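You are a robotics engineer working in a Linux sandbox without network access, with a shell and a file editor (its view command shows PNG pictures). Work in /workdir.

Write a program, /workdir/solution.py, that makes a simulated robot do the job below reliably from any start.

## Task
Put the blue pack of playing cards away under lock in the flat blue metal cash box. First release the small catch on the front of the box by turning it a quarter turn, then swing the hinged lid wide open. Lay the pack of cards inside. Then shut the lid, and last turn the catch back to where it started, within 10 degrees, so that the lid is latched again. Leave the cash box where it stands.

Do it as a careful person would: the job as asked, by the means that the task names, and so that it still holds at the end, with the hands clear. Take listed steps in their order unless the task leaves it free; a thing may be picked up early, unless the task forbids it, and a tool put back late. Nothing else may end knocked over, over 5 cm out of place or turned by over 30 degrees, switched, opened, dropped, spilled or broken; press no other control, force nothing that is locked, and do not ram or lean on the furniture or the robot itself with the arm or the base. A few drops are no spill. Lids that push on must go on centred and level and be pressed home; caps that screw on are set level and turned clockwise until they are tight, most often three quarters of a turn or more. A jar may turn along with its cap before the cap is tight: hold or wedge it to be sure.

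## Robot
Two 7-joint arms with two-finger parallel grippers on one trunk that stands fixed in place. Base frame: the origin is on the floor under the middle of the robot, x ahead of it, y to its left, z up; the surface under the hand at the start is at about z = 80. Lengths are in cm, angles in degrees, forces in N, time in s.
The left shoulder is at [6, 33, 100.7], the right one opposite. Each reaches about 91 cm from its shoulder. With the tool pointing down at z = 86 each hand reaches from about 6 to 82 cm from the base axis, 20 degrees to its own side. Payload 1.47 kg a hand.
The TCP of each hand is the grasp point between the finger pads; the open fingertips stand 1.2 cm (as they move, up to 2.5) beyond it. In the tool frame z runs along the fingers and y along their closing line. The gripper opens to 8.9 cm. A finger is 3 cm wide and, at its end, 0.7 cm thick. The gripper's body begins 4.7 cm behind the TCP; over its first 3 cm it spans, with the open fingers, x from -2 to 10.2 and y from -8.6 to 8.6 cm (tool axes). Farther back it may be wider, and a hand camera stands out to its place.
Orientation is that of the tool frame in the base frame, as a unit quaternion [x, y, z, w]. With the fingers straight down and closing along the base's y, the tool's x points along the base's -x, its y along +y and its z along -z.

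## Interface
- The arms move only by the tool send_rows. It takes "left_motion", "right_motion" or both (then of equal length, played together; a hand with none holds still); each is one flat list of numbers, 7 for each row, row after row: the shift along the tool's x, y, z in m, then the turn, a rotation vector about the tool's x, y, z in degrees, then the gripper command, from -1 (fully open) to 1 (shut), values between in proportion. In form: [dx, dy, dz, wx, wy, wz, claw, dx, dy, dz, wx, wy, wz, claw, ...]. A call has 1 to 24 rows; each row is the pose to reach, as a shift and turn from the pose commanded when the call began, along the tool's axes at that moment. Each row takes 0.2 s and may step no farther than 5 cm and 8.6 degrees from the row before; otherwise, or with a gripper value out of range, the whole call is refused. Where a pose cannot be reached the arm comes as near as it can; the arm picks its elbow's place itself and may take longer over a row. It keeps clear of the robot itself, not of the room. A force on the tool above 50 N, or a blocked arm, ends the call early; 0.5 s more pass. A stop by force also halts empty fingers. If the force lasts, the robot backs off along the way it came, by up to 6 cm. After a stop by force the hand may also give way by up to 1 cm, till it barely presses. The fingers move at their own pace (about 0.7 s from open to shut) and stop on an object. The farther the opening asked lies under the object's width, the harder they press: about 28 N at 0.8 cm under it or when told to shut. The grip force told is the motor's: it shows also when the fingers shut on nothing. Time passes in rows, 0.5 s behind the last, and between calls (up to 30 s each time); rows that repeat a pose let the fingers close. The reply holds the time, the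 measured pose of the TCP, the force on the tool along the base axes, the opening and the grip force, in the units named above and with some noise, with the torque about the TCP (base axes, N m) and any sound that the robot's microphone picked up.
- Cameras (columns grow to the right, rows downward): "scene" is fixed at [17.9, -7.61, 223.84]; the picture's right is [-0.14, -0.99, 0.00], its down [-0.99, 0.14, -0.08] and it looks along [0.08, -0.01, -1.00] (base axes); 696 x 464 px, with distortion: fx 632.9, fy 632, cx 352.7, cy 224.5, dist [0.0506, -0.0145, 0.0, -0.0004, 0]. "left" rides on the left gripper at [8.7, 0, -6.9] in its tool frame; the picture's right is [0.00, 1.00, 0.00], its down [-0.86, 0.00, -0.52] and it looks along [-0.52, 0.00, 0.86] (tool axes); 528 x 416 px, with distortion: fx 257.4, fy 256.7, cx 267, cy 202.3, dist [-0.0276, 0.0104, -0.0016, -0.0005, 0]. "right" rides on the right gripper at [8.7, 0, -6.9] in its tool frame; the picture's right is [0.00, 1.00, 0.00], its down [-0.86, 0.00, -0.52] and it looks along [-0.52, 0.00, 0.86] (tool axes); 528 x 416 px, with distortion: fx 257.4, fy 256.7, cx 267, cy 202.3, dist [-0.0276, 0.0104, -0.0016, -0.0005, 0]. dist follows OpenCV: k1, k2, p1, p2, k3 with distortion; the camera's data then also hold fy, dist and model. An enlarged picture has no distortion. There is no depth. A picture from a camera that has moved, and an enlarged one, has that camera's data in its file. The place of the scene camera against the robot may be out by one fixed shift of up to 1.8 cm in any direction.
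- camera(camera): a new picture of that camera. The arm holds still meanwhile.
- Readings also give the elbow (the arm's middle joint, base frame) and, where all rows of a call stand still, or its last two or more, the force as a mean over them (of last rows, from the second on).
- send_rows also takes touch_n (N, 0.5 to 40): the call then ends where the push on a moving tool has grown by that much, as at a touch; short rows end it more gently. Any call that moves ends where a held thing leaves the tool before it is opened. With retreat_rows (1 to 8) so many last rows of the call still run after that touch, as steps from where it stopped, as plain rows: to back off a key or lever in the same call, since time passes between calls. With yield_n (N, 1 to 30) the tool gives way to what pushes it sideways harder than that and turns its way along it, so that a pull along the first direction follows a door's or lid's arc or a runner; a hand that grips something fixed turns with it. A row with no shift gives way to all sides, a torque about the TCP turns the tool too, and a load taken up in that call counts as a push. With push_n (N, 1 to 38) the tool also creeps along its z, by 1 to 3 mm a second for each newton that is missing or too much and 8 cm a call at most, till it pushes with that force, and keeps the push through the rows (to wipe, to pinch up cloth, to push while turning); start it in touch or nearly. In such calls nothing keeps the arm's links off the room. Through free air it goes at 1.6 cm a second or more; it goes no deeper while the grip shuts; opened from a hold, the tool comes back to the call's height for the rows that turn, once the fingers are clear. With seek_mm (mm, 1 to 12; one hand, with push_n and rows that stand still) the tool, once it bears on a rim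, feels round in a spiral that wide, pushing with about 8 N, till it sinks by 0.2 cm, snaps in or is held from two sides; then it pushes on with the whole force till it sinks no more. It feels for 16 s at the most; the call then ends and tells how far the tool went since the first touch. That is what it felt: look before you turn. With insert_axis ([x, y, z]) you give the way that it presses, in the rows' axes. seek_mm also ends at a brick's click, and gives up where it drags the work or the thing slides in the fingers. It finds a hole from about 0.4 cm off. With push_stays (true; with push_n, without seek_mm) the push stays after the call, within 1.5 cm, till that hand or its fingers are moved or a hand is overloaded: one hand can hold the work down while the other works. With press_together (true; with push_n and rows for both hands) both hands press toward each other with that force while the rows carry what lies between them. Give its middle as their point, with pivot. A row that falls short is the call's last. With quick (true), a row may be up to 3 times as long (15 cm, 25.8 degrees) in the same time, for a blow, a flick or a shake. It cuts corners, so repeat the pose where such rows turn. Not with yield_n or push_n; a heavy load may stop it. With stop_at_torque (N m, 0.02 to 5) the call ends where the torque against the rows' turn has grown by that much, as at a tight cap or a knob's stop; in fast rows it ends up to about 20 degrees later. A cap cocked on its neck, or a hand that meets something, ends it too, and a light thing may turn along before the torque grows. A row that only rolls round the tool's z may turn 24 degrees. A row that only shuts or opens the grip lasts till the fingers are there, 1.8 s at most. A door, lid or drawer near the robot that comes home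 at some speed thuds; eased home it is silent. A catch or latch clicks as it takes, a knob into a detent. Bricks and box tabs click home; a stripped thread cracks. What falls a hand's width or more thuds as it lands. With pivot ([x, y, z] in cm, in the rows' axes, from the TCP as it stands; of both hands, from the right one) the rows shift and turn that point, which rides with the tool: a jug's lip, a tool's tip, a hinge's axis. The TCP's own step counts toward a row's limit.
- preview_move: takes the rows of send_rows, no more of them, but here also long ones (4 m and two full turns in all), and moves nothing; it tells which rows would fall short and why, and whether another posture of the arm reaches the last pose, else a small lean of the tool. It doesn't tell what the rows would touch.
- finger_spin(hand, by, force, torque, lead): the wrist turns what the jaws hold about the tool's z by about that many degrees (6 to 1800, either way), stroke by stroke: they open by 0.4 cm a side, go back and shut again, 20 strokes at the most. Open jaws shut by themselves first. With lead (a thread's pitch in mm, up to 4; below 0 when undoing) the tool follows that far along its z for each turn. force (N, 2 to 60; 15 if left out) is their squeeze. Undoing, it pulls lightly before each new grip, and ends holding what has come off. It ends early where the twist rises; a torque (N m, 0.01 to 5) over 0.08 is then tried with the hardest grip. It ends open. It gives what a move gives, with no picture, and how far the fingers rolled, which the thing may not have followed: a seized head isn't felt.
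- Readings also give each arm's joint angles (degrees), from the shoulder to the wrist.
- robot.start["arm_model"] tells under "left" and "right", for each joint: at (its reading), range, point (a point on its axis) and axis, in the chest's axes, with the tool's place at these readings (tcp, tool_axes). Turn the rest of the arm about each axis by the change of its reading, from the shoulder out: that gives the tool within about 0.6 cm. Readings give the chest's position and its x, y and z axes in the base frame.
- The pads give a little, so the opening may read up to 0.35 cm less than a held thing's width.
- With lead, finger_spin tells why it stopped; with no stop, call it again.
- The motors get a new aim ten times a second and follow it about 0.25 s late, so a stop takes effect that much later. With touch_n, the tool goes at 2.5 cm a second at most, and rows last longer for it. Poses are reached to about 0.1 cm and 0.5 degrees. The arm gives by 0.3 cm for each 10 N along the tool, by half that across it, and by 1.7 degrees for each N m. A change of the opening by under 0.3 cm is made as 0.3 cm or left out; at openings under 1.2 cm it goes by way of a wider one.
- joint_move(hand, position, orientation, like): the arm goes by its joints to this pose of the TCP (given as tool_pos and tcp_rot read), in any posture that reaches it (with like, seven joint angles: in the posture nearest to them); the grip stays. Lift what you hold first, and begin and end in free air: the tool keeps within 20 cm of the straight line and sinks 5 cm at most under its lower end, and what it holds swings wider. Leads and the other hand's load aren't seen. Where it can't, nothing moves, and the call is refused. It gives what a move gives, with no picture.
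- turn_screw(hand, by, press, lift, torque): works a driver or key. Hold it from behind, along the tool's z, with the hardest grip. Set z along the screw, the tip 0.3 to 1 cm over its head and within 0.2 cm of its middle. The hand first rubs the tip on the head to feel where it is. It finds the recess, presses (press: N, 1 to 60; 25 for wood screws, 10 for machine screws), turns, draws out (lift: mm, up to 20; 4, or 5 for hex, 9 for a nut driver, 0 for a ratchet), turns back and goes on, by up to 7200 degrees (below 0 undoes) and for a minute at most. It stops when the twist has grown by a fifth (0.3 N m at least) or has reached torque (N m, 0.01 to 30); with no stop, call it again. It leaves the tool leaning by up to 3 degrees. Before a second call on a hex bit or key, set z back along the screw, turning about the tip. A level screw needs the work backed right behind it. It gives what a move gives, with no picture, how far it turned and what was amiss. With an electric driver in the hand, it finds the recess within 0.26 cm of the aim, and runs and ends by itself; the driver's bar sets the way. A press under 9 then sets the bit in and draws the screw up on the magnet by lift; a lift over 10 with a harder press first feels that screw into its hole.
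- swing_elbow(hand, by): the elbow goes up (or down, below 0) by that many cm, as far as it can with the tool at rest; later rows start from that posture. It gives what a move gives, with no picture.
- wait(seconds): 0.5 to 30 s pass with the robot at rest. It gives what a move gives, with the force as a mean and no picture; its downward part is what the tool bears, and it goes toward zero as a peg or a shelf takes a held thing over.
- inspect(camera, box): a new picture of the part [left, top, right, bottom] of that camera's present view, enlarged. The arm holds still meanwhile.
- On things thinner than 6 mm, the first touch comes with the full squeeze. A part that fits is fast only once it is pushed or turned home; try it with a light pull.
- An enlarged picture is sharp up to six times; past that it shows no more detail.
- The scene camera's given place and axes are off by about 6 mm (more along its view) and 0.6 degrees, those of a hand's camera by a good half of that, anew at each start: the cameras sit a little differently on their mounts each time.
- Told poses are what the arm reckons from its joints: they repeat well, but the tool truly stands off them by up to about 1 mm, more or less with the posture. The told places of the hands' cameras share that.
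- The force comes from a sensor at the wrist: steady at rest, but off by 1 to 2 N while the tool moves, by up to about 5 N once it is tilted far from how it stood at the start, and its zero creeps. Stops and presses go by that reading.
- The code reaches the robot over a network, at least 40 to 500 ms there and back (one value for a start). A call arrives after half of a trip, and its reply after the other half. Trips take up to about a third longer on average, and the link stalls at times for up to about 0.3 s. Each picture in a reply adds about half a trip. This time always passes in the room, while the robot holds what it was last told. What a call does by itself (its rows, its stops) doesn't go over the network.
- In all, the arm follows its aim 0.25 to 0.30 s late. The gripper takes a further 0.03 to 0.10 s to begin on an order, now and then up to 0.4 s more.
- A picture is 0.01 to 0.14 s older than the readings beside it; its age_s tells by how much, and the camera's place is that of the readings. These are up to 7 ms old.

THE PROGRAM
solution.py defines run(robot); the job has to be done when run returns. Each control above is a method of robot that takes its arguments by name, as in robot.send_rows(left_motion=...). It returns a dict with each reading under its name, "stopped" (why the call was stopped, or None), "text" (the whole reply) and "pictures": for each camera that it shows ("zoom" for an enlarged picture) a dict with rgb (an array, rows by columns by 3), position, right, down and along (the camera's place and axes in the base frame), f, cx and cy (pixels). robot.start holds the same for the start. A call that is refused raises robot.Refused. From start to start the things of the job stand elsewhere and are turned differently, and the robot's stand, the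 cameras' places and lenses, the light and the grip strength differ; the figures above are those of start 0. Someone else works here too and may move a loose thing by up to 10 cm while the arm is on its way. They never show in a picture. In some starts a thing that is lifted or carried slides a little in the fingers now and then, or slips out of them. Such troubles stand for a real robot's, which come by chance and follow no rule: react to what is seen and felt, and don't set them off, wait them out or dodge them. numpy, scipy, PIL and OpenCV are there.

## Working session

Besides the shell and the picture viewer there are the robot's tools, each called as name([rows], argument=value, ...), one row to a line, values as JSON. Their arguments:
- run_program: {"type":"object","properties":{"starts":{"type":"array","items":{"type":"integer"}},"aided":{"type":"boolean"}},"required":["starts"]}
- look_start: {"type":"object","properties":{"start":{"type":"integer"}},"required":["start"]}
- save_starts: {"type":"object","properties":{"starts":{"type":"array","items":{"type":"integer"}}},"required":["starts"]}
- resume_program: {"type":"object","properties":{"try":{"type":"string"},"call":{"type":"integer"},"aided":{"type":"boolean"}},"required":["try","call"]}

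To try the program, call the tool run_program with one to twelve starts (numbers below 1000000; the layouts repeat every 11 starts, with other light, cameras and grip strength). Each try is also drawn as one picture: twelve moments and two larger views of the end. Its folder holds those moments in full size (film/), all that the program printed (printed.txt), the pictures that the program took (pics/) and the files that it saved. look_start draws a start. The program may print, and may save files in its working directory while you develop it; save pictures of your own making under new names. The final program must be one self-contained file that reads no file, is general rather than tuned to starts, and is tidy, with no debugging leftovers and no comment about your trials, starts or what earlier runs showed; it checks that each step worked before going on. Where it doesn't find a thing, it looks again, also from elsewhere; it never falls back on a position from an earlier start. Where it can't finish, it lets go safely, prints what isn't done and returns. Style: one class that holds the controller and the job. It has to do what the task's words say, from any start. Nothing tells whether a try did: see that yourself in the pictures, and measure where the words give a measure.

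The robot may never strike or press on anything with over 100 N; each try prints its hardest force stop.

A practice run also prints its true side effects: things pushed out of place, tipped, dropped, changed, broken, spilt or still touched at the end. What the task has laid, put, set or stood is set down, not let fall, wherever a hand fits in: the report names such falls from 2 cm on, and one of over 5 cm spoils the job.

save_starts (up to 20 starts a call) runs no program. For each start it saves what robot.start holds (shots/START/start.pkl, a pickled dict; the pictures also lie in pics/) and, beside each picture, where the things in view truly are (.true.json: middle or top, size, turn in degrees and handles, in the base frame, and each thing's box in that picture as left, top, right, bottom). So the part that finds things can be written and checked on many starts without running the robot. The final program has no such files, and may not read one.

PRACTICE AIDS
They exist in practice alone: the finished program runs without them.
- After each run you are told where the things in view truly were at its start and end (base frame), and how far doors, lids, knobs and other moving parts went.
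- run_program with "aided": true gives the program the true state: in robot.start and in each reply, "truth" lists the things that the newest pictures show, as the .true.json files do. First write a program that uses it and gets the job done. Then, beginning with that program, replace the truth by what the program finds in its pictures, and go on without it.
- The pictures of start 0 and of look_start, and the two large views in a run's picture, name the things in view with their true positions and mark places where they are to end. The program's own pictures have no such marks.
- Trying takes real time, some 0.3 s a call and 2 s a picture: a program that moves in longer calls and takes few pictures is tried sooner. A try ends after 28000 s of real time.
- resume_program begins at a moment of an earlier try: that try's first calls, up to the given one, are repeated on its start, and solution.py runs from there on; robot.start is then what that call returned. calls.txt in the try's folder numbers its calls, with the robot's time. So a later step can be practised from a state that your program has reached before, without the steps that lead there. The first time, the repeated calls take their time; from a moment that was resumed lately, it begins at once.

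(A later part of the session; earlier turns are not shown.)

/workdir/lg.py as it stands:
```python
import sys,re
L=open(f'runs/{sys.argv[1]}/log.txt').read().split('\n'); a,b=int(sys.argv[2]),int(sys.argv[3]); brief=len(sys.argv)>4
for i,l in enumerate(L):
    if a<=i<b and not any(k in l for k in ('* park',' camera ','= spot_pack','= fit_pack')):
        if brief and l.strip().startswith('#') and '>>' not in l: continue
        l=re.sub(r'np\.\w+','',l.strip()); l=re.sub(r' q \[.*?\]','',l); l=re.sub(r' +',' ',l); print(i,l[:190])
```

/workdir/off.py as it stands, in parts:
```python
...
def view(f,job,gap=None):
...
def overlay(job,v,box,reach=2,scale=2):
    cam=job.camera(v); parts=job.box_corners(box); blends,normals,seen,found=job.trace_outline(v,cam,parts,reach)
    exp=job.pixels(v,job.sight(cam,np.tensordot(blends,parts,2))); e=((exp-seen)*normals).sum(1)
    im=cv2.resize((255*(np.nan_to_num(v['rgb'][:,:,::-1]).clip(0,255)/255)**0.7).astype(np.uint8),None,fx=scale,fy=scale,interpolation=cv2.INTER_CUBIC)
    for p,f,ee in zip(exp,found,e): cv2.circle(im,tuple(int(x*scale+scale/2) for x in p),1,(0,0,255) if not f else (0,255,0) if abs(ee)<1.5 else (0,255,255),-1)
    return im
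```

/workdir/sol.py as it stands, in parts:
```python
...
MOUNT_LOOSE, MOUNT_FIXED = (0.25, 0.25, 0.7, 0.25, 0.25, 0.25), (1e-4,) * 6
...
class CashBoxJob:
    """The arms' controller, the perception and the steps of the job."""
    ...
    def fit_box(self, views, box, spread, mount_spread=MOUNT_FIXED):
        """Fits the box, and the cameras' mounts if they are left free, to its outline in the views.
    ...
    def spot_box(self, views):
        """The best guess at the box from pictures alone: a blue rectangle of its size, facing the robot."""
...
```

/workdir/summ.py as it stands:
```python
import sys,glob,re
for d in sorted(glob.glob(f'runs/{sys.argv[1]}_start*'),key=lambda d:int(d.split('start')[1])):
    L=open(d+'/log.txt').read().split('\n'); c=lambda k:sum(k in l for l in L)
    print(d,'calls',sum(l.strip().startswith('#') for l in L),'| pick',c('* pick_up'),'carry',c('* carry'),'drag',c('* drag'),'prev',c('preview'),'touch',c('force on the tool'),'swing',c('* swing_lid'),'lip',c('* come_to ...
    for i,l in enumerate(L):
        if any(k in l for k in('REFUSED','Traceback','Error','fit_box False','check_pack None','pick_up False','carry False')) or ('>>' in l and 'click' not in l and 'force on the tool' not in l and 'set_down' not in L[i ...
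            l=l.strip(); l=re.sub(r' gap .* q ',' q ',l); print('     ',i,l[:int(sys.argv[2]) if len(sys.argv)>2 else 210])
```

run_program(starts=[29,30,31,32,33,34,35,36,37,38,39,40], aided=false)

```text
start 29: the program ran to its end; ended at 349 s after 214 calls; force stops 0; side effects: none; picture: runs/032_start29/film.png
truly, at the start (base frame, cm): cash box catch middle [36.5, 1.6, 83.3], turned to 0.0 degrees (shut 0.0, open 90.0); cash box lid middle [44.6, 1.5, 87.5], turned to -0.0 degrees (shut 0.0, open 105.0); pack of cards middle [52.7, -18.0, 80.9], turned 3.0 degrees; cash box middle [45.3, 1.5, 82.6], turned -90.0 degrees; box lid middle [69.0, -20.0, 89.7], turned 90.0 degrees
truly, at the end (base frame, cm): cash box catch middle [36.4, 1.6, 83.3], turned to 0.0 degrees (shut 0.0, open 90.0); cash box lid middle [44.5, 1.5, 87.5], turned to -0.0 degrees (shut 0.0, open 105.0); ball of jute twine middle [52.0, 42.0, 83.7], turned 90.0 degrees; box lid middle [69.0, -20.0, 89.7], turned 90.0 degrees; cash box middle [45.2, 1.5, 82.6], turned -90.0 degrees
truly, parts that move: cash box catch turns from 0 (shut) to 90 (open) degrees: 0 at the start, 0 to 90 on the way, 0 at the end; cash box lid turns from 0 (shut) to 105 (open) degrees: -0 at the start, -0 to 105 on the way, -0 at the end; right stock cupboard door turns from 0 (shut) to 108 (open) degrees: 0 at the start, 0 to 0 on the way, 0 at the end
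The pack is locked away in the cash box.

start 30: the program ran to its end; ended at 274 s after 174 calls; force stops 0; side effects: none; picture: runs/032_start30/film.png
truly, at the start (base frame, cm): cash box catch middle [36.5, 5.5, 83.3], turned to 0.0 degrees (shut 0.0, open 90.0); cash box lid middle [44.6, 5.3, 87.5], turned to -0.0 degrees (shut 0.0, open 105.0); pack of cards middle [49.8, -13.8, 80.9], turned 164.0 degrees; cash box middle [45.3, 5.3, 82.6], turned -90.0 degrees; box lid middle [69.0, -15.0, 89.7], turned 90.0 degrees
truly, at the end (base frame, cm): cash box catch middle [36.4, 5.5, 83.3], turned to 0.0 degrees (shut 0.0, open 90.0); cash box lid middle [44.5, 5.3, 87.5], turned to -0.0 degrees (shut 0.0, open 105.0); ball of jute twine middle [52.0, 47.0, 83.7], turned 90.0 degrees; cash box middle [45.2, 5.3, 82.6], turned -90.0 degrees; box lid middle [69.0, -15.0, 89.7], turned 90.0 degrees
truly, parts that move: cash box catch turns from 0 (shut) to 90 (open) degrees: 0 at the start, 0 to 90 on the way, 0 at the end; cash box lid turns from 0 (shut) to 105 (open) degrees: -0 at the start, -0 to 105 on the way, -0 at the end; right stock cupboard door turns from 0 (shut) to 108 (open) degrees: 0 at the start, 0 to 0 on the way, 0 at the end
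The pack is locked away in the cash box.

start 31: the program ran to its end; ended at 296 s after 179 calls; force stops 0; side effects: none; picture: runs/032_start31/film.png
truly, at the start (base frame, cm): cash box catch middle [31.5, -2.7, 83.3], turned to 0.0 degrees (shut 0.0, open 90.0); cash box lid middle [39.6, -2.9, 87.5], turned to -0.0 degrees (shut 0.0, open 105.0); pack of cards middle [46.0, -22.1, 80.9], turned -161.0 degrees
truly, at the end (base frame, cm): cash box catch middle [31.3, -2.7, 83.3], turned to 0.0 degrees (shut 0.0, open 90.0); cash box lid middle [39.5, -2.8, 87.5], turned to -0.0 degrees (shut 0.0, open 105.0); ball of jute twine middle [47.0, 37.0, 83.7], turned 90.0 degrees; box lid middle [64.0, -25.0, 89.7], turned 90.0 degrees; toy car middle [63.0, 25.1, 83.1], turned 90.0 degrees; cash box middle [40.1, -2.8, 82.6], turned -90.0 degrees; gift box middle [64.0, -25.0, 84.8], turned 90.0 degrees
truly, parts that move: cash box catch turns from 0 (shut) to 90 (open) degrees: 0 at the start, 0 to 90 on the way, 0 at the end; cash box lid turns from 0 (shut) to 105 (open) degrees: -0 at the start, -0 to 105 on the way, -0 at the end; right stock cupboard door turns from 0 (shut) to 108 (open) degrees: 0 at the start, 0 to 0 on the way, 0 at the end
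The pack is locked away in the cash box.

start 32: the program ran to its end; ended at 297 s after 173 calls; force stops 0; side effects: none; picture: runs/032_start32/film.png
truly, at the start (base frame, cm): cash box catch middle [36.5, 2.9, 83.3], turned to 0.0 degrees (shut 0.0, open 90.0); cash box lid middle [44.6, 2.8, 87.5], turned to -0.0 degrees (shut 0.0, open 105.0); pack of cards middle [45.7, -23.2, 80.9], turned -44.0 degrees; cash box middle [45.3, 2.8, 82.6], turned -90.0 degrees; ball of jute twine middle [52.0, 42.0, 83.7], turned 90.0 degrees; box lid middle [69.0, -20.0, 89.7], turned 90.0 degrees
truly, at the end (base frame, cm): cash box catch middle [36.4, 2.8, 83.3], turned to 0.0 degrees (shut 0.0, open 90.0); cash box lid middle [44.5, 2.7, 87.5], turned to -0.0 degrees (shut 0.0, open 105.0); ball of jute twine middle [52.0, 42.0, 83.7], turned 90.0 degrees; box lid middle [69.0, -20.0, 89.7], turned 90.0 degrees; cash box middle [45.2, 2.7, 82.6], turned -90.0 degrees
truly, parts that move: cash box catch turns from 0 (shut) to 90 (open) degrees: 0 at the start, 0 to 89.8 on the way, 0 at the end; cash box lid turns from 0 (shut) to 105 (open) degrees: -0 at the start, -0 to 105 on the way, -0 at the end; right stock cupboard door turns from 0 (shut) to 108 (open) degrees: 0 at the start, 0 to 0 on the way, 0 at the end
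The pack is locked away in the cash box.

start 33: the program ran to its end; ended at 267 s after 175 calls; force stops 0; side effects: none; picture: runs/032_start33/film.png
truly, at the start (base frame, cm): cash box catch middle [31.5, 7.0, 83.3], turned to 0.0 degrees (shut 0.0, open 90.0); cash box lid middle [39.6, 6.9, 87.5], turned to -0.0 degrees (shut 0.0, open 105.0); pack of cards middle [50.7, -23.7, 80.9], turned -99.0 degrees; cash box middle [40.3, 6.9, 82.6], turned -90.0 degrees; ball of jute twine middle [47.0, 42.0, 83.7], turned 90.0 degrees
truly, at the end (base frame, cm): cash box catch middle [31.4, 7.0, 83.3], turned to 0.3 degrees (shut 0.0, open 90.0); cash box lid middle [39.6, 6.9, 87.5], turned to -0.0 degrees (shut 0.0, open 105.0); ball of jute twine middle [47.0, 42.0, 83.7], turned 90.0 degrees; box lid middle [64.0, -20.0, 89.7], turned 90.0 degrees; cash box middle [40.3, 6.9, 82.6], turned -90.0 degrees; toy car middle [63.0, 34.9, 83.1], turned 90.0 degrees; gift box middle [64.0, -20.0, 84.8], turned 90.0 degrees
truly, parts that move: cash box catch turns from 0 (shut) to 90 (open) degrees: 0 at the start, 0 to 90 on the way, 0.3 at the end; cash box lid turns from 0 (shut) to 105 (open) degrees: -0 at the start, -0 to 105 on the way, -0 at the end; right stock cupboard door turns from 0 (shut) to 108 (open) degrees: 0 at the start, 0 to 0 on the way, 0 at the end
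The pack is locked away in the cash box.

start 34: the program ran to its end; ended at 427 s after 211 calls; force stops 0; side effects: none; picture: runs/032_start34/film.png
truly, at the start (base frame, cm): cash box catch middle [36.5, 8.0, 83.3], turned to 0.0 degrees (shut 0.0, open 90.0); cash box lid middle [44.6, 7.9, 87.5], turned to -0.0 degrees (shut 0.0, open 105.0); pack of cards middle [63.9, -1.9, 80.9], turned -96.0 degrees; cash box middle [45.3, 7.9, 82.6], turned -90.0 degrees
truly, at the end (base frame, cm): cash box catch middle [36.5, 8.3, 83.3], turned to 0.0 degrees (shut 0.0, open 90.0); cash box lid middle [44.7, 8.1, 87.5], turned to -0.0 degrees (shut 0.0, open 105.0); ball of jute twine middle [52.0, 42.0, 83.7], turned 90.0 degrees; cash box middle [45.3, 8.1, 82.6], turned -91.0 degrees; box lid middle [69.0, -20.0, 89.7], turned 90.0 degrees
truly, parts that move: cash box catch turns from 0 (shut) to 90 (open) degrees: 0 at the start, 0 to 90 on the way, 0 at the end; cash box lid turns from 0 (shut) to 105 (open) degrees: -0 at the start, -0 to 105 on the way, -0 at the end; right stock cupboard door turns from 0 (shut) to 108 (open) degrees: 0 at the start, 0 to 0 on the way, 0 at the end; left stock cupboard door turns from 0 (shut) to 108 (open) degrees: 0 at the start, 0 to 0 on the way, 0 at the end
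The pack is locked away in the cash box.

start 35: the program ran to its end; ended at 381 s after 220 calls; force stops 0; side effects: none; picture: runs/032_start35/film.png
truly, at the start (base frame, cm): cash box catch middle [36.5, -0.8, 83.3], turned to 0.0 degrees (shut 0.0, open 90.0); cash box lid middle [44.6, -1.0, 87.5], turned to -0.0 degrees (shut 0.0, open 105.0); pack of cards middle [55.0, -23.2, 80.9], turned 33.0 degrees; cash box middle [45.3, -1.0, 82.6], turned -90.0 degrees
truly, at the end (base frame, cm): cash box catch middle [36.6, -0.8, 83.3], turned to -0.0 degrees (shut 0.0, open 90.0); cash box lid middle [44.8, -1.0, 87.5], turned to -0.0 degrees (shut 0.0, open 105.0); ball of jute twine middle [52.0, 42.0, 83.7], turned 90.0 degrees; box lid middle [69.0, -20.0, 89.7], turned 90.0 degrees; cash box middle [45.5, -1.0, 82.6], turned -90.0 degrees
truly, parts that move: cash box catch turns from 0 (shut) to 90 (open) degrees: 0 at the start, 0 to 89.9 on the way, -0 at the end; cash box lid turns from 0 (shut) to 105 (open) degrees: -0 at the start, -0 to 105 on the way, -0 at the end; right stock cupboard door turns from 0 (shut) to 108 (open) degrees: 0 at the start, 0 to 0 on the way, 0 at the end
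The pack is locked away in the cash box.

start 36: the program ran to its end; ended at 297 s after 176 calls; force stops 0; side effects: none; picture: runs/032_start36/film.png
truly, at the start (base frame, cm): cash box catch middle [36.5, 1.2, 83.3], turned to 0.0 degrees (shut 0.0, open 90.0); cash box lid middle [44.6, 1.0, 87.5], turned to -0.0 degrees (shut 0.0, open 105.0); pack of cards middle [55.6, -29.6, 80.9], turned -7.0 degrees; cash box middle [45.3, 1.0, 82.6], turned -90.0 degrees
truly, at the end (base frame, cm): cash box catch middle [36.5, 1.3, 83.3], turned to 0.4 degrees (shut 0.0, open 90.0); cash box lid middle [44.7, 1.1, 87.5], turned to -0.0 degrees (shut 0.0, open 105.0); ball of jute twine middle [52.0, 37.0, 83.7], turned 90.0 degrees; box lid middle [69.0, -25.0, 89.7], turned 90.0 degrees; cash box middle [45.3, 1.1, 82.6], turned -90.0 degrees
truly, parts that move: cash box catch turns from 0 (shut) to 90 (open) degrees: 0 at the start, 0 to 90 on the way, 0.4 at the end; cash box lid turns from 0 (shut) to 105 (open) degrees: -0 at the start, -0 to 105 on the way, -0 at the end; right stock cupboard door turns from 0 (shut) to 108 (open) degrees: 0 at the start, 0 to 0 on the way, 0 at the end
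The pack is locked away in the cash box.

start 37: the program ran to its end; ended at 348 s after 209 calls; force stops 0; side effects: none; picture: runs/032_start37/film.png
truly, at the start (base frame, cm): cash box catch middle [37.2, 0.2, 83.3], turned to 0.0 degrees (shut 0.0, open 90.0); cash box lid middle [45.3, 0.3, 87.5], turned to -0.0 degrees (shut 0.0, open 105.0); pack of cards middle [63.6, -3.2, 80.9], turned 134.0 degrees; cash box middle [46.0, 0.3, 82.6], turned -88.0 degrees
truly, at the end (base frame, cm): cash box catch middle [37.2, 0.3, 83.3], turned to 0.2 degrees (shut 0.0, open 90.0); cash box lid middle [45.4, 0.4, 87.5], turned to -0.0 degrees (shut 0.0, open 105.0); box lid middle [69.0, -20.0, 89.7], turned 90.0 degrees
truly, parts that move: cash box catch turns from 0 (shut) to 90 (open) degrees: 0 at the start, 0 to 89.7 on the way, 0.2 at the end; cash box lid turns from 0 (shut) to 105 (open) degrees: -0 at the start, -0 to 105 on the way, -0 at the end; right stock cupboard door turns from 0 (shut) to 108 (open) degrees: 0 at the start, 0 to 0 on the way, 0 at the end
The pack is locked away in the cash box.

start 38: the program ran to its end; ended at 322 s after 176 calls; force stops 0; side effects: none; picture: runs/032_start38/film.png
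truly, at the start (base frame, cm): cash box catch middle [41.5, 0.8, 83.3], turned to 0.0 degrees (shut 0.0, open 90.0); cash box lid middle [49.6, 0.6, 87.5], turned to -0.0 degrees (shut 0.0, open 105.0); pack of cards middle [60.1, -21.2, 80.9], turned 141.0 degrees; box lid middle [74.0, -20.0, 89.7], turned 90.0 degrees; cash box middle [50.3, 0.6, 82.6], turned -90.0 degrees
truly, at the end (base frame, cm): cash box catch middle [41.5, 0.8, 83.3], turned to 0.0 degrees (shut 0.0, open 90.0); cash box lid middle [49.6, 0.7, 87.5], turned to -0.0 degrees (shut 0.0, open 105.0); ball of jute twine middle [57.0, 42.0, 83.7], turned 90.0 degrees
truly, parts that move: cash box catch turns from 0 (shut) to 90 (open) degrees: 0 at the start, 0 to 90 on the way, 0 at the end; cash box lid turns from 0 (shut) to 105 (open) degrees: -0 at the start, -0 to 105 on the way, -0 at the end; right stock cupboard door turns from 0 (shut) to 108 (open) degrees: 0 at the start, 0 to 0 on the way, 0 at the end
The pack is locked away in the cash box.

start 39: the program ran to its end; ended at 289 s after 172 calls; force stops 0; side effects: none; picture: runs/032_start39/film.png
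truly, at the start (base frame, cm): cash box catch middle [41.5, -6.0, 83.3], turned to 0.0 degrees (shut 0.0, open 90.0); cash box lid middle [49.6, -6.2, 87.5], turned to -0.0 degrees (shut 0.0, open 105.0); pack of cards middle [49.9, -27.5, 80.9], turned -137.0 degrees; cash box middle [50.3, -6.2, 82.6], turned -90.0 degrees
truly, at the end (base frame, cm): cash box catch middle [41.5, -6.1, 83.3], turned to 0.3 degrees (shut 0.0, open 90.0); cash box lid middle [49.7, -6.2, 87.5], turned to -0.0 degrees (shut 0.0, open 105.0); ball of jute twine middle [57.0, 37.0, 83.7], turned 90.0 degrees; cash box middle [50.3, -6.2, 82.6], turned -90.0 degrees
truly, parts that move: cash box catch turns from 0 (shut) to 90 (open) degrees: 0 at the start, 0 to 89.9 on the way, 0.3 at the end; cash box lid turns from 0 (shut) to 105 (open) degrees: -0 at the start, -0 to 105 on the way, -0 at the end; right stock cupboard door turns from 0 (shut) to 108 (open) degrees: 0 at the start, 0 to 0 on the way, 0 at the end
The pack is locked away in the cash box.

start 40: the program ran to its end; ended at 281 s after 182 calls; force stops 0; side effects: none; picture: runs/032_start40/film.png
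truly, at the start (base frame, cm): cash box catch middle [36.5, 1.7, 83.3], turned to 0.0 degrees (shut 0.0, open 90.0); cash box lid middle [44.6, 1.5, 87.5], turned to -0.0 degrees (shut 0.0, open 105.0); pack of cards middle [52.7, -18.0, 80.9], turned 3.0 degrees; cash box middle [45.3, 1.5, 82.6], turned -90.0 degrees
truly, at the end (base frame, cm): cash box catch middle [36.4, 1.5, 83.3], turned to 0.2 degrees (shut 0.0, open 90.0); cash box lid middle [44.5, 1.4, 87.5], turned to -0.0 degrees (shut 0.0, open 105.0); box lid middle [69.0, -20.0, 89.7], turned 90.0 degrees; cash box middle [45.2, 1.4, 82.6], turned -90.0 degrees
truly, parts that move: cash box catch turns from 0 (shut) to 90 (open) degrees: 0 at the start, 0 to 90 on the way, 0.2 at the end; cash box lid turns from 0 (shut) to 105 (open) degrees: -0 at the start, -0 to 105 on the way, -0 at the end; right stock cupboard door turns from 0 (shut) to 108 (open) degrees: 0 at the start, 0 to 0 on the way, 0 at the end
The pack is locked away in the cash box.
```

```bash
cd /workdir; python summ.py 032 170; grep -h "= find_pack" runs/032_start3[4-7]/log.txt | cut -c1-90
```

```text
runs/032_start29 calls 214 | pick 2 carry 2 drag 0 prev 18 touch 1 swing 2 lip 2 hold 2 findbox 1 fitfail 0 click 1 | ['32.5', '47.5', '30.5']
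      196 #124 send_ r 6 [45.14, -20.44, 89.68] F [-0.5, 0.2, -0.4] q [38, -8, -27, 138, 15, 47, -91] >>['stopped in row 6 (right hand): the held thing left the tool; the commanded
      200 = carry False (0.1s)
runs/032_start30 calls 174 | pick 1 carry 1 drag 0 prev 5 touch 1 swing 2 lip 2 hold 2 findbox 1 fitfail 0 click 1 | ['32.5', '49.0', '29.0']
runs/032_start31 calls 179 | pick 1 carry 1 drag 0 prev 5 touch 1 swing 2 lip 2 hold 2 findbox 1 fitfail 1 click 1 | ['32.5', '47.5', '31.0']
      12 = fit_box False [ 0.   0.  82.9  0.   0. ] truth None None None catch None {'left': array([0., 0., 0., 0., 0., 0.]), 'right': array([0., 0., 0., 0., 0., 0.])}
runs/032_start32 calls 173 | pick 1 carry 1 drag 0 prev 5 touch 1 swing 2 lip 2 hold 2 findbox 1 fitfail 0 click 1 | ['32.5', '46.0', '32.0']
runs/032_start33 calls 175 | pick 1 carry 1 drag 0 prev 5 touch 1 swing 2 lip 2 hold 2 findbox 1 fitfail 0 click 1 | ['32.5', '42.0', '36.0']
runs/032_start34 calls 211 | pick 2 carry 2 drag 0 prev 9 touch 2 swing 2 lip 2 hold 2 findbox 1 fitfail 0 click 1 | ['33.0', '41.5', '37.0']
runs/032_start35 calls 220 | pick 2 carry 1 drag 1 prev 8 touch 2 swing 2 lip 2 hold 2 findbox 1 fitfail 1 click 1 | ['32.5', '50.0', '28.0']
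      12 = fit_box False [ 0.   0.  82.9  0.   0. ] truth None None None catch None {'left': array([0., 0., 0., 0., 0., 0.]), 'right': array([0., 0., 0., 0., 0., 0.])}
      216 = pick_up False (0.2s)
runs/032_start36 calls 176 | pick 1 carry 1 drag 0 prev 5 touch 1 swing 2 lip 2 hold 2 findbox 1 fitfail 0 click 1 | ['33.0', '43.0', '35.0']
runs/032_start37 calls 209 | pick 2 carry 2 drag 0 prev 7 touch 2 swing 2 lip 2 hold 2 findbox 1 fitfail 0 click 1 | ['32.0', '48.5', '29.5']
runs/032_start38 calls 176 | pick 1 carry 1 drag 0 prev 8 touch 1 swing 2 lip 2 hold 2 findbox 1 fitfail 0 click 1 | ['32.5', '49.0', '29.5']
runs/032_start39 calls 172 | pick 1 carry 1 drag 0 prev 5 touch 1 swing 2 lip 2 hold 2 findbox 1 fitfail 0 click 1 | ['32.5', '50.5', '28.0']
runs/032_start40 calls 182 | pick 1 carry 1 drag 0 prev 9 touch 1 swing 2 lip 2 hold 2 findbox 1 fitfail 0 click 1 | ['33.0', '47.5', '30.5']
= find_pack [right,<[64.04 -1.86 81.94] yaw -95.6 tilt 0.0>] (6.6s) ('truth', None, None, 
= find_pack [right,<[ 45.42 -14.83  81.98] yaw -120.5 tilt 0.0>] (4.3s) ('truth', None, No
= find_pack [right,<[ 45.44 -14.83  81.95] yaw -120.6 tilt 0.0>] (7.9s) ('truth', None, No
= find_pack [right,<[45.4   8.12 82.41] yaw -89.9 tilt 0.0>] (7.7s) ('truth', None, None, 
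= find_pack [right,<[ 54.92 -23.26  81.95] yaw 32.4 tilt 0.0>] (4.5s) ('truth', None, None
= find_pack [right,<[ 54.9  -23.26  81.92] yaw 32.3 tilt 0.0>] (8.1s) ('truth', None, None
= find_pack [right,<[ 51.01 -23.15  81.93] yaw 29.2 tilt 0.0>] (8.2s) ('truth', None, None
= find_pack [right,<[ 45.65 -21.28  81.96] yaw 34.3 tilt 0.0>] (8.4s) ('truth', None, None
= find_pack [right,<[45.44 -1.14 82.33] yaw 89.1 tilt 0.0>] (7.7s) ('truth', None, None, N
= find_pack [right,<[ 55.71 -29.39  82.08] yaw -6.7 tilt 0.0>] (4.4s) ('truth', None, None
= find_pack [right,<[ 55.71 -29.39  82.08] yaw -6.6 tilt 0.0>] (7.0s) ('truth', None, None
= find_pack [right,<[45.35 -1.79 82.61] yaw -0.2 tilt 0.0>] (7.7s) ('truth', None, None, N
= find_pack [right,<[63.67 -3.16 81.92] yaw 133.7 tilt 0.0>] (6.4s) ('truth', None, None, 
= find_pack [right,<[ 46.48 -22.45  81.96] yaw -118.1 tilt 0.0>] (4.3s) ('truth', None, No
= find_pack [right,<[ 46.48 -22.44  81.94] yaw -118.1 tilt 0.0>] (7.9s) ('truth', None, No
= find_pack [right,<[46.11  0.57 82.42] yaw -88.1 tilt 0.0>] (7.9s) ('truth', None, None, 
```

View /workdir/runs/032_start34/film.png

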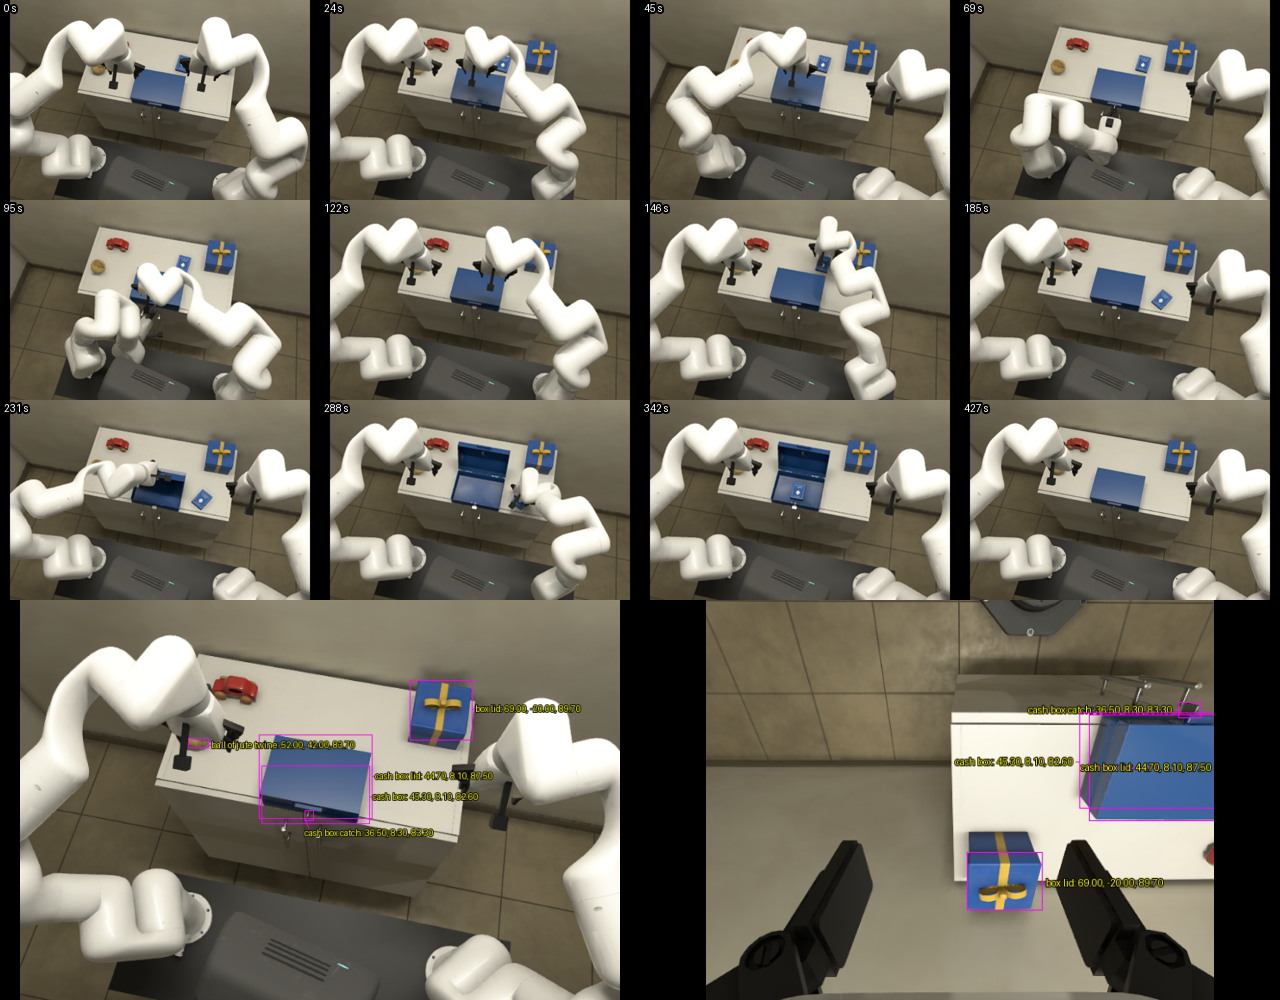

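```bash
cd /workdir && python lg.py 032_start31 0 24 | cut -c1-200; python lg.py 032_start35 0 24 | cut -c1-200; cat > t16.py <<'EOF'
from off import *
ims=[]
for run in ('032_start31','032_start35'):
    job=CashBoxJob(Fake); fs=sorted(glob.glob(f'runs/{run}/pics/*.png'))[3:5]; vs=[view(f,job) for f in fs]
    g=job.spot_box(vs); print(fs,g, job.fit_box(vs,g,[3,3,0.05,5,0.5],MOUNT_LOOSE), job.box)
    ims.append(np.hstack([overlay(job,v,g,8,1) for v in vs]))
cv2.imwrite('m.png',np.vstack(ims))
EOF
python t16.py
```

```text
0 * survey
1 * find_box [0.25,0.25,0.70,0.25,0.25,0.25]
3 #1 send_ l 5 [36.0, 28.05, 115.94] F [0.2, -0.2, -0.3] gap 8.88
4 #2 joint l 0 [36.04, 27.99, 116.0] F [-0.1, -0.1, -0.1] gap 8.88
5 #3 send_ l 2 [36.04, 27.98, 115.99] F [0.0, 0.1, 0.0] gap 8.88
7 #4 send_ r 3 [36.04, -28.03, 116.02] F [0.0, 0.1, -0.1] gap 8.88
8 #5 joint r 0 [36.05, -27.99, 115.99] F [0.1, 0.0, 0.2] gap 8.88
9 #6 send_ r 2 [36.05, -27.99, 116.0] F [0.2, 0.1, 0.1] gap 8.88
12 = fit_box False [ 0. 0. 82.9 0. 0. ] truth None None None catch None {'left': array([0., 0., 0., 0., 0., 0.]), 'right': array([0., 0., 0., 0., 0., 0.])}
13 #9 send_ r 9 [40.13, 0.01, 113.76] F [-0.2, 0.2, -0.2] gap 8.88
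15 = fit_box True [31.63 -3.36 82.9 0.45 0. ] truth None None None catch None {'left': array([0., 0., 0., 0., 0., 0.]), 'right': array([-0. , 0.01, -0.16, -0.02, -0.03, -0.02])}
18 #11 send_ r 8 [36.0, -28.06, 115.98] F [0.1, 0.3, -0.3] gap 8.88
19 #12 joint r 0 [36.04, -28.02, 116.01] F [0.2, 0.0, -0.1] gap 8.88
20 #13 send_ r 2 [36.04, -28.02, 116.01] F [0.4, -0.1, -0.1] gap 8.88
23 #16 send_ r 14 [40.23, -1.39, 107.16] F [-0.1, 0.0, -0.1] gap 8.88
0 * survey
1 * find_box [0.25,0.25,0.70,0.25,0.25,0.25]
3 #1 send_ l 5 [35.95, 27.95, 115.93] F [0.1, 0.1, 0.2] gap 8.87
4 #2 joint l 0 [35.96, 28.0, 115.98] F [-0.1, 0.0, 0.0] gap 8.87
5 #3 send_ l 2 [35.96, 27.98, 115.98] F [-0.1, 0.0, 0.1] gap 8.87
7 #4 send_ r 3 [35.93, -28.0, 116.02] F [-0.1, -0.1, -0.2] gap 8.87
8 #5 joint r 0 [36.03, -28.01, 116.01] F [0.1, 0.3, -0.1] gap 8.87
9 #6 send_ r 2 [36.03, -28.01, 116.01] F [-0.1, 0.1, 0.0] gap 8.87
12 = fit_box False [ 0. 0. 82.9 0. 0. ] truth None None None catch None {'left': array([0., 0., 0., 0., 0., 0.]), 'right': array([0., 0., 0., 0., 0., 0.])}
13 #9 send_ r 9 [40.11, 0.1, 113.99] F [-0.1, -0.2, -0.2] gap 8.87
15 = fit_box True [36.06 -1.47 82.9 -0.14 0.02] truth None None None catch None {'left': array([0., 0., 0., 0., 0., 0.]), 'right': array([-0. , 0.01, -0.08, -0.02, 0.03, 0.02])}
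18 #11 send_ r 8 [36.08, -28.05, 115.91] F [-0.3, 0.2, -0.2] gap 8.87
19 #12 joint r 0 [36.0, -28.05, 116.03] F [-0.1, 0.1, -0.1] gap 8.87
20 #13 send_ r 2 [36.0, -28.04, 116.03] F [-0.1, 0.1, 0.1] gap 8.87
23 #16 send_ r 14 [44.58, 0.34, 107.0] F [-0.1, 0.0, -0.3] gap 8.87
['runs/032_start31/pics/008_left.png', 'runs/032_start31/pics/009_right.png'] [31.12 -4.   82.9   0.    0.  ] False [ 0.   0.  82.9  0.   0. ]
['runs/032_start35/pics/008_left.png', 'runs/032_start35/pics/009_right.png'] [35.65 -3.58 82.9   4.    0.  ] False [ 0.   0.  82.9  0.   0. ]
```

View /workdir/m.png

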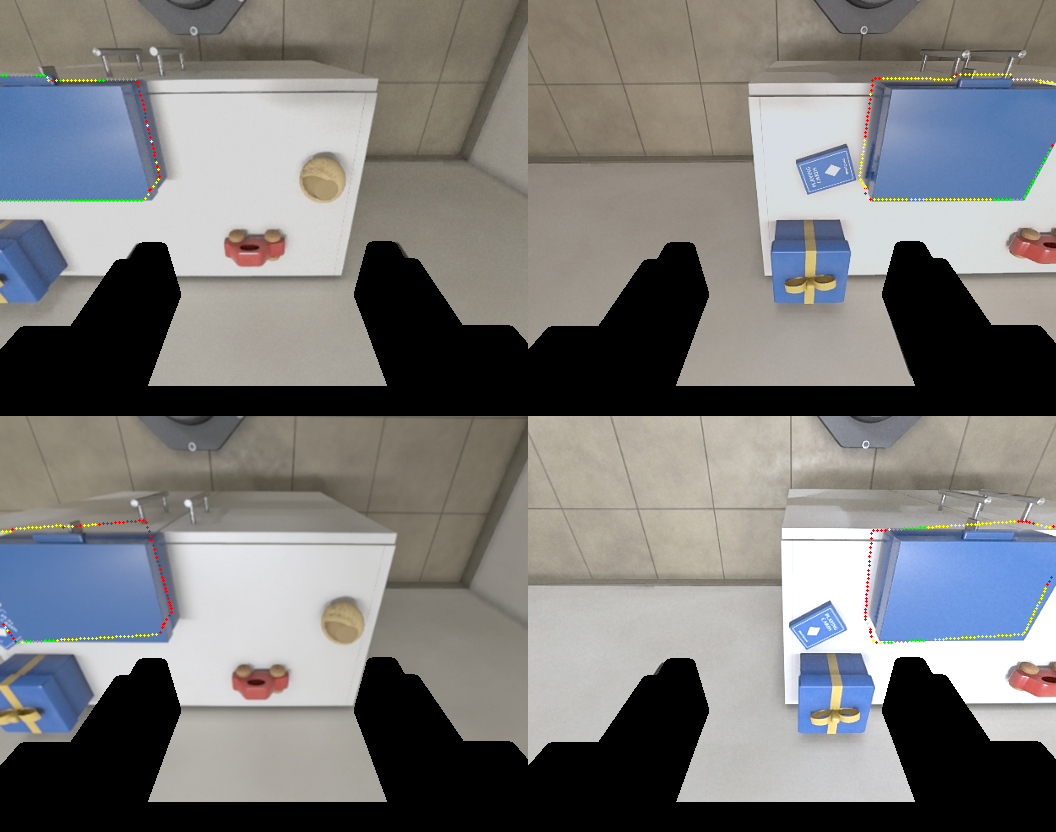

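run_program(starts=[45,48,56,59,67,70,78,81,46,57,49,60], aided=false)

```text
start 45: the program ran to its end; ended at 346 s after 206 calls; force stops 0; side effects: none; picture: runs/033_start45/film.png
truly, at the start (base frame, cm): cash box catch middle [36.5, 8.1, 83.3], turned to 0.0 degrees (shut 0.0, open 90.0); cash box lid middle [44.6, 7.9, 87.5], turned to -0.0 degrees (shut 0.0, open 105.0); pack of cards middle [63.9, -1.9, 80.9], turned -96.0 degrees; cash box middle [45.3, 7.9, 82.6], turned -90.0 degrees
truly, at the end (base frame, cm): cash box catch middle [36.5, 8.0, 83.3], turned to 0.1 degrees (shut 0.0, open 90.0); cash box lid middle [44.7, 7.9, 87.5], turned to -0.0 degrees (shut 0.0, open 105.0); ball of jute twine middle [52.0, 42.0, 83.7], turned 90.0 degrees; cash box middle [45.4, 7.9, 82.6], turned -90.0 degrees; box lid middle [69.0, -20.0, 89.7], turned 90.0 degrees
truly, parts that move: cash box catch turns from 0 (shut) to 90 (open) degrees: 0 at the start, 0 to 90 on the way, 0.1 at the end; cash box lid turns from 0 (shut) to 105 (open) degrees: -0 at the start, -0 to 105 on the way, -0 at the end; right stock cupboard door turns from 0 (shut) to 108 (open) degrees: 0 at the start, 0 to 0 on the way, 0 at the end; left stock cupboard door turns from 0 (shut) to 108 (open) degrees: 0 at the start, 0 to 0 on the way, 0 at the end
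The pack is locked away in the cash box.

start 48: the program ran to its end; ended at 453 s after 268 calls; force stops 0; side effects: none; picture: runs/033_start48/film.png
truly, at the start (base frame, cm): cash box catch middle [37.2, 0.2, 83.3], turned to 0.0 degrees (shut 0.0, open 90.0); cash box lid middle [45.3, 0.3, 87.5], turned to -0.0 degrees (shut 0.0, open 105.0); pack of cards middle [63.6, -3.2, 80.9], turned 134.0 degrees; cash box middle [46.0, 0.3, 82.6], turned -88.0 degrees
truly, at the end (base frame, cm): cash box catch middle [37.2, -0.1, 83.3], turned to 0.3 degrees (shut 0.0, open 90.0); cash box lid middle [45.3, 0.1, 87.5], turned to -0.0 degrees (shut 0.0, open 105.0); ball of jute twine middle [52.0, 42.0, 83.7], turned 90.0 degrees; box lid middle [69.0, -20.0, 89.7], turned 90.0 degrees
truly, parts that move: cash box catch turns from 0 (shut) to 90 (open) degrees: 0 at the start, 0 to 90 on the way, 0.3 at the end; cash box lid turns from 0 (shut) to 105 (open) degrees: -0 at the start, -0 to 105 on the way, -0 at the end; right stock cupboard door turns from 0 (shut) to 108 (open) degrees: 0 at the start, 0 to 0 on the way, 0 at the end
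The pack is locked away in the cash box.

start 56: the program ran to its end; ended at 394 s after 212 calls; force stops 0; side effects: none; picture: runs/033_start56/film.png
truly, at the start (base frame, cm): cash box catch middle [36.5, 8.0, 83.3], turned to 0.0 degrees (shut 0.0, open 90.0); cash box lid middle [44.6, 7.9, 87.5], turned to -0.0 degrees (shut 0.0, open 105.0); pack of cards middle [63.9, -1.9, 80.9], turned -96.0 degrees; cash box middle [45.3, 7.9, 82.6], turned -90.0 degrees; ball of jute twine middle [52.0, 42.0, 83.7], turned 90.0 degrees
truly, at the end (base frame, cm): cash box catch middle [36.4, 8.1, 83.3], turned to 0.3 degrees (shut 0.0, open 90.0); cash box lid middle [44.6, 7.9, 87.5], turned to -0.0 degrees (shut 0.0, open 105.0); ball of jute twine middle [52.0, 42.0, 83.7], turned 90.0 degrees; cash box middle [45.2, 7.9, 82.6], turned -90.0 degrees; box lid middle [69.0, -20.0, 89.7], turned 90.0 degrees
truly, parts that move: cash box catch turns from 0 (shut) to 90 (open) degrees: 0 at the start, 0 to 90 on the way, 0.3 at the end; cash box lid turns from 0 (shut) to 105 (open) degrees: -0 at the start, -0 to 105 on the way, -0 at the end; right stock cupboard door turns from 0 (shut) to 108 (open) degrees: 0 at the start, 0 to 0 on the way, 0 at the end; left stock cupboard door turns from 0 (shut) to 108 (open) degrees: 0 at the start, 0 to 0 on the way, 0 at the end
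The pack is locked away in the cash box.

start 59: the program ran to its end; ended at 351 s after 208 calls; force stops 0; side effects: none; picture: runs/033_start59/film.png
truly, at the start (base frame, cm): cash box catch middle [37.2, 0.2, 83.3], turned to 0.0 degrees (shut 0.0, open 90.0); cash box lid middle [45.3, 0.3, 87.5], turned to -0.0 degrees (shut 0.0, open 105.0); pack of cards middle [63.6, -3.2, 80.9], turned 134.0 degrees; cash box middle [46.0, 0.3, 82.6], turned -88.0 degrees; box lid middle [69.0, -20.0, 89.7], turned 90.0 degrees
truly, at the end (base frame, cm): cash box catch middle [37.1, 0.0, 83.3], turned to 0.2 degrees (shut 0.0, open 90.0); cash box lid middle [45.3, 0.2, 87.5], turned to -0.0 degrees (shut 0.0, open 105.0); ball of jute twine middle [52.0, 42.0, 83.7], turned 90.0 degrees; box lid middle [69.0, -20.0, 89.7], turned 90.0 degrees
truly, parts that move: cash box catch turns from 0 (shut) to 90 (open) degrees: 0 at the start, 0 to 90 on the way, 0.2 at the end; cash box lid turns from 0 (shut) to 105 (open) degrees: -0 at the start, -0 to 105 on the way, -0 at the end; right stock cupboard door turns from 0 (shut) to 108 (open) degrees: 0 at the start, 0 to 0 on the way, 0 at the end
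The pack is locked away in the cash box.

start 67: the program ran to its end; ended at 366 s after 209 calls; force stops 0; side effects: none; picture: runs/033_start67/film.png
truly, at the start (base frame, cm): cash box catch middle [36.5, 8.1, 83.3], turned to 0.0 degrees (shut 0.0, open 90.0); cash box lid middle [44.6, 7.9, 87.5], turned to -0.0 degrees (shut 0.0, open 105.0); pack of cards middle [63.9, -1.9, 80.9], turned -96.0 degrees; ball of jute twine middle [52.0, 42.0, 83.7], turned 90.0 degrees; cash box middle [45.3, 7.9, 82.6], turned -90.0 degrees
truly, at the end (base frame, cm): cash box catch middle [36.4, 8.2, 83.3], turned to 0.0 degrees (shut 0.0, open 90.0); cash box lid middle [44.6, 8.0, 87.5], turned to -0.0 degrees (shut 0.0, open 105.0); ball of jute twine middle [52.0, 42.0, 83.7], turned 90.0 degrees; cash box middle [45.2, 8.0, 82.6], turned -90.0 degrees; box lid middle [69.0, -20.0, 89.7], turned 90.0 degrees
truly, parts that move: cash box catch turns from 0 (shut) to 90 (open) degrees: 0 at the start, 0 to 90 on the way, 0 at the end; cash box lid turns from 0 (shut) to 105 (open) degrees: -0 at the start, -0 to 105 on the way, -0 at the end; right stock cupboard door turns from 0 (shut) to 108 (open) degrees: 0 at the start, 0 to 0 on the way, 0 at the end; left stock cupboard door turns from 0 (shut) to 108 (open) degrees: 0 at the start, 0 to 0 on the way, 0 at the end
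The pack is locked away in the cash box.

start 70: the program ran to its end; ended at 415 s after 210 calls; force stops 0; side effects: none; picture: runs/033_start70/film.png
truly, at the start (base frame, cm): cash box catch middle [37.2, 0.2, 83.3], turned to 0.0 degrees (shut 0.0, open 90.0); cash box lid middle [45.3, 0.3, 87.5], turned to -0.0 degrees (shut 0.0, open 105.0); pack of cards middle [63.6, -3.2, 80.9], turned 134.0 degrees; cash box middle [46.0, 0.3, 82.6], turned -88.0 degrees
truly, at the end (base frame, cm): cash box catch middle [37.1, 0.2, 83.3], turned to 0.0 degrees (shut 0.0, open 90.0); cash box lid middle [45.3, 0.3, 87.5], turned to -0.0 degrees (shut 0.0, open 105.0); ball of jute twine middle [52.0, 42.0, 83.7], turned 90.0 degrees; box lid middle [69.0, -20.0, 89.7], turned 90.0 degrees
truly, parts that move: cash box catch turns from 0 (shut) to 90 (open) degrees: 0 at the start, 0 to 90 on the way, 0 at the end; cash box lid turns from 0 (shut) to 105 (open) degrees: -0 at the start, -0 to 105 on the way, -0 at the end; right stock cupboard door turns from 0 (shut) to 108 (open) degrees: 0 at the start, 0 to 0 on the way, 0 at the end
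The pack is locked away in the cash box.

start 78: the program ran to its end; ended at 366 s after 211 calls; force stops 0; side effects: none; picture: runs/033_start78/film.png
truly, at the start (base frame, cm): cash box catch middle [36.5, 8.0, 83.3], turned to 0.0 degrees (shut 0.0, open 90.0); cash box lid middle [44.6, 7.9, 87.5], turned to -0.0 degrees (shut 0.0, open 105.0); pack of cards middle [63.9, -1.9, 80.9], turned -96.0 degrees; cash box middle [45.3, 7.9, 82.6], turned -90.0 degrees; box lid middle [69.0, -20.0, 89.7], turned 90.0 degrees
truly, at the end (base frame, cm): cash box catch middle [36.4, 8.0, 83.3], turned to 0.0 degrees (shut 0.0, open 90.0); cash box lid middle [44.6, 7.8, 87.5], turned to -0.0 degrees (shut 0.0, open 105.0); ball of jute twine middle [52.0, 42.0, 83.7], turned 90.0 degrees; cash box middle [45.3, 7.8, 82.6], turned -90.0 degrees; box lid middle [69.0, -20.0, 89.7], turned 90.0 degrees
truly, parts that move: cash box catch turns from 0 (shut) to 90 (open) degrees: 0 at the start, 0 to 90 on the way, 0 at the end; cash box lid turns from 0 (shut) to 105 (open) degrees: -0 at the start, -0 to 105 on the way, -0 at the end; right stock cupboard door turns from 0 (shut) to 108 (open) degrees: 0 at the start, 0 to 0 on the way, 0 at the end; left stock cupboard door turns from 0 (shut) to 108 (open) degrees: 0 at the start, 0 to 0 on the way, 0 at the end
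The pack is locked away in the cash box.

start 81: the program ran to its end; ended at 401 s after 211 calls; force stops 0; side effects: none; picture: runs/033_start81/film.png
truly, at the start (base frame, cm): cash box catch middle [37.2, 0.2, 83.3], turned to 0.0 degrees (shut 0.0, open 90.0); cash box lid middle [45.3, 0.3, 87.5], turned to -0.0 degrees (shut 0.0, open 105.0); pack of cards middle [63.6, -3.2, 80.9], turned 134.0 degrees; cash box middle [46.0, 0.3, 82.6], turned -88.0 degrees
truly, at the end (base frame, cm): cash box catch middle [37.2, 0.0, 83.3], turned to 0.0 degrees (shut 0.0, open 90.0); cash box lid middle [45.4, 0.2, 87.5], turned to -0.0 degrees (shut 0.0, open 105.0); box lid middle [69.0, -20.0, 89.7], turned 90.0 degrees
truly, parts that move: cash box catch turns from 0 (shut) to 90 (open) degrees: 0 at the start, 0 to 89.9 on the way, 0 at the end; cash box lid turns from 0 (shut) to 105 (open) degrees: -0 at the start, -0 to 105 on the way, -0 at the end; right stock cupboard door turns from 0 (shut) to 108 (open) degrees: 0 at the start, 0 to 0 on the way, 0 at the end
The pack is locked away in the cash box.

start 46: the program ran to its end; ended at 309 s after 196 calls; force stops 0; side effects: none; picture: runs/033_start46/film.png
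truly, at the start (base frame, cm): cash box catch middle [36.5, -0.8, 83.3], turned to 0.0 degrees (shut 0.0, open 90.0); cash box lid middle [44.6, -1.0, 87.5], turned to -0.0 degrees (shut 0.0, open 105.0); pack of cards middle [55.0, -23.2, 80.9], turned 33.0 degrees; cash box middle [45.3, -1.0, 82.6], turned -90.0 degrees
truly, at the end (base frame, cm): cash box catch middle [36.3, -0.9, 83.3], turned to 0.0 degrees (shut 0.0, open 90.0); cash box lid middle [44.5, -1.0, 87.5], turned to -0.0 degrees (shut 0.0, open 105.0); box lid middle [69.0, -20.0, 89.7], turned 90.0 degrees; cash box middle [45.1, -1.0, 82.6], turned -90.0 degrees
truly, parts that move: cash box catch turns from 0 (shut) to 90 (open) degrees: 0 at the start, 0 to 89.9 on the way, 0 at the end; cash box lid turns from 0 (shut) to 105 (open) degrees: -0 at the start, -0 to 105 on the way, -0 at the end; right stock cupboard door turns from 0 (shut) to 108 (open) degrees: 0 at the start, 0 to 0 on the way, 0 at the end
The pack is locked away in the cash box.

start 57: the program ran to its end; ended at 317 s after 179 calls; force stops 0; side effects: none; picture: runs/033_start57/film.png
truly, at the start (base frame, cm): cash box catch middle [36.5, -0.8, 83.3], turned to 0.0 degrees (shut 0.0, open 90.0); cash box lid middle [44.6, -1.0, 87.5], turned to -0.0 degrees (shut 0.0, open 105.0); pack of cards middle [55.0, -23.2, 80.9], turned 33.0 degrees; cash box middle [45.3, -1.0, 82.6], turned -90.0 degrees
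truly, at the end (base frame, cm): cash box catch middle [36.5, -0.8, 83.3], turned to 0.0 degrees (shut 0.0, open 90.0); cash box lid middle [44.7, -1.0, 87.5], turned to -0.0 degrees (shut 0.0, open 105.0); ball of jute twine middle [52.0, 42.0, 83.7], turned 90.0 degrees; box lid middle [69.0, -20.0, 89.7], turned 90.0 degrees; cash box middle [45.3, -1.0, 82.6], turned -90.0 degrees
truly, parts that move: cash box catch turns from 0 (shut) to 90 (open) degrees: 0 at the start, 0 to 90 on the way, 0 at the end; cash box lid turns from 0 (shut) to 105 (open) degrees: -0 at the start, -0 to 105 on the way, -0 at the end; right stock cupboard door turns from 0 (shut) to 108 (open) degrees: 0 at the start, 0 to 0 on the way, 0 at the end
The pack is locked away in the cash box.

start 49: the program ran to its end; ended at 306 s after 176 calls; force stops 0; side effects: none; picture: runs/033_start49/film.png
truly, at the start (base frame, cm): cash box catch middle [41.5, 0.7, 83.3], turned to 0.0 degrees (shut 0.0, open 90.0); cash box lid middle [49.6, 0.6, 87.5], turned to -0.0 degrees (shut 0.0, open 105.0); pack of cards middle [60.1, -21.2, 80.9], turned 141.0 degrees; cash box middle [50.3, 0.6, 82.6], turned -90.0 degrees
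truly, at the end (base frame, cm): cash box catch middle [41.4, 0.8, 83.3], turned to 0.0 degrees (shut 0.0, open 90.0); cash box lid middle [49.5, 0.6, 87.5], turned to -0.0 degrees (shut 0.0, open 105.0); ball of jute twine middle [57.0, 42.0, 83.7], turned 90.0 degrees
truly, parts that move: cash box catch turns from 0 (shut) to 90 (open) degrees: 0 at the start, 0 to 90 on the way, 0 at the end; cash box lid turns from 0 (shut) to 105 (open) degrees: -0 at the start, -0 to 105 on the way, -0 at the end; right stock cupboard door turns from 0 (shut) to 108 (open) degrees: 0 at the start, 0 to 0 on the way, 0 at the end
The pack is locked away in the cash box.

start 60: the program ran to its end; ended at 405 s after 232 calls; force stops 0; side effects: none; picture: runs/033_start60/film.png
truly, at the start (base frame, cm): cash box catch middle [41.5, 0.7, 83.3], turned to 0.0 degrees (shut 0.0, open 90.0); cash box lid middle [49.6, 0.6, 87.5], turned to -0.0 degrees (shut 0.0, open 105.0); pack of cards middle [60.1, -21.2, 80.9], turned 141.0 degrees; cash box middle [50.3, 0.6, 82.6], turned -90.0 degrees
truly, at the end (base frame, cm): cash box catch middle [41.4, 0.8, 83.3], turned to 0.1 degrees (shut 0.0, open 90.0); cash box lid middle [49.6, 0.6, 87.5], turned to -0.0 degrees (shut 0.0, open 105.0); ball of jute twine middle [57.0, 42.0, 83.7], turned 90.0 degrees
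truly, parts that move: cash box catch turns from 0 (shut) to 90 (open) degrees: 0 at the start, 0 to 90 on the way, 0.1 at the end; cash box lid turns from 0 (shut) to 105 (open) degrees: -0 at the start, -0 to 105 on the way, -0 at the end; right stock cupboard door turns from 0 (shut) to 108 (open) degrees: 0 at the start, 0 to 0 on the way, 0 at the end
The pack is locked away in the cash box.
```

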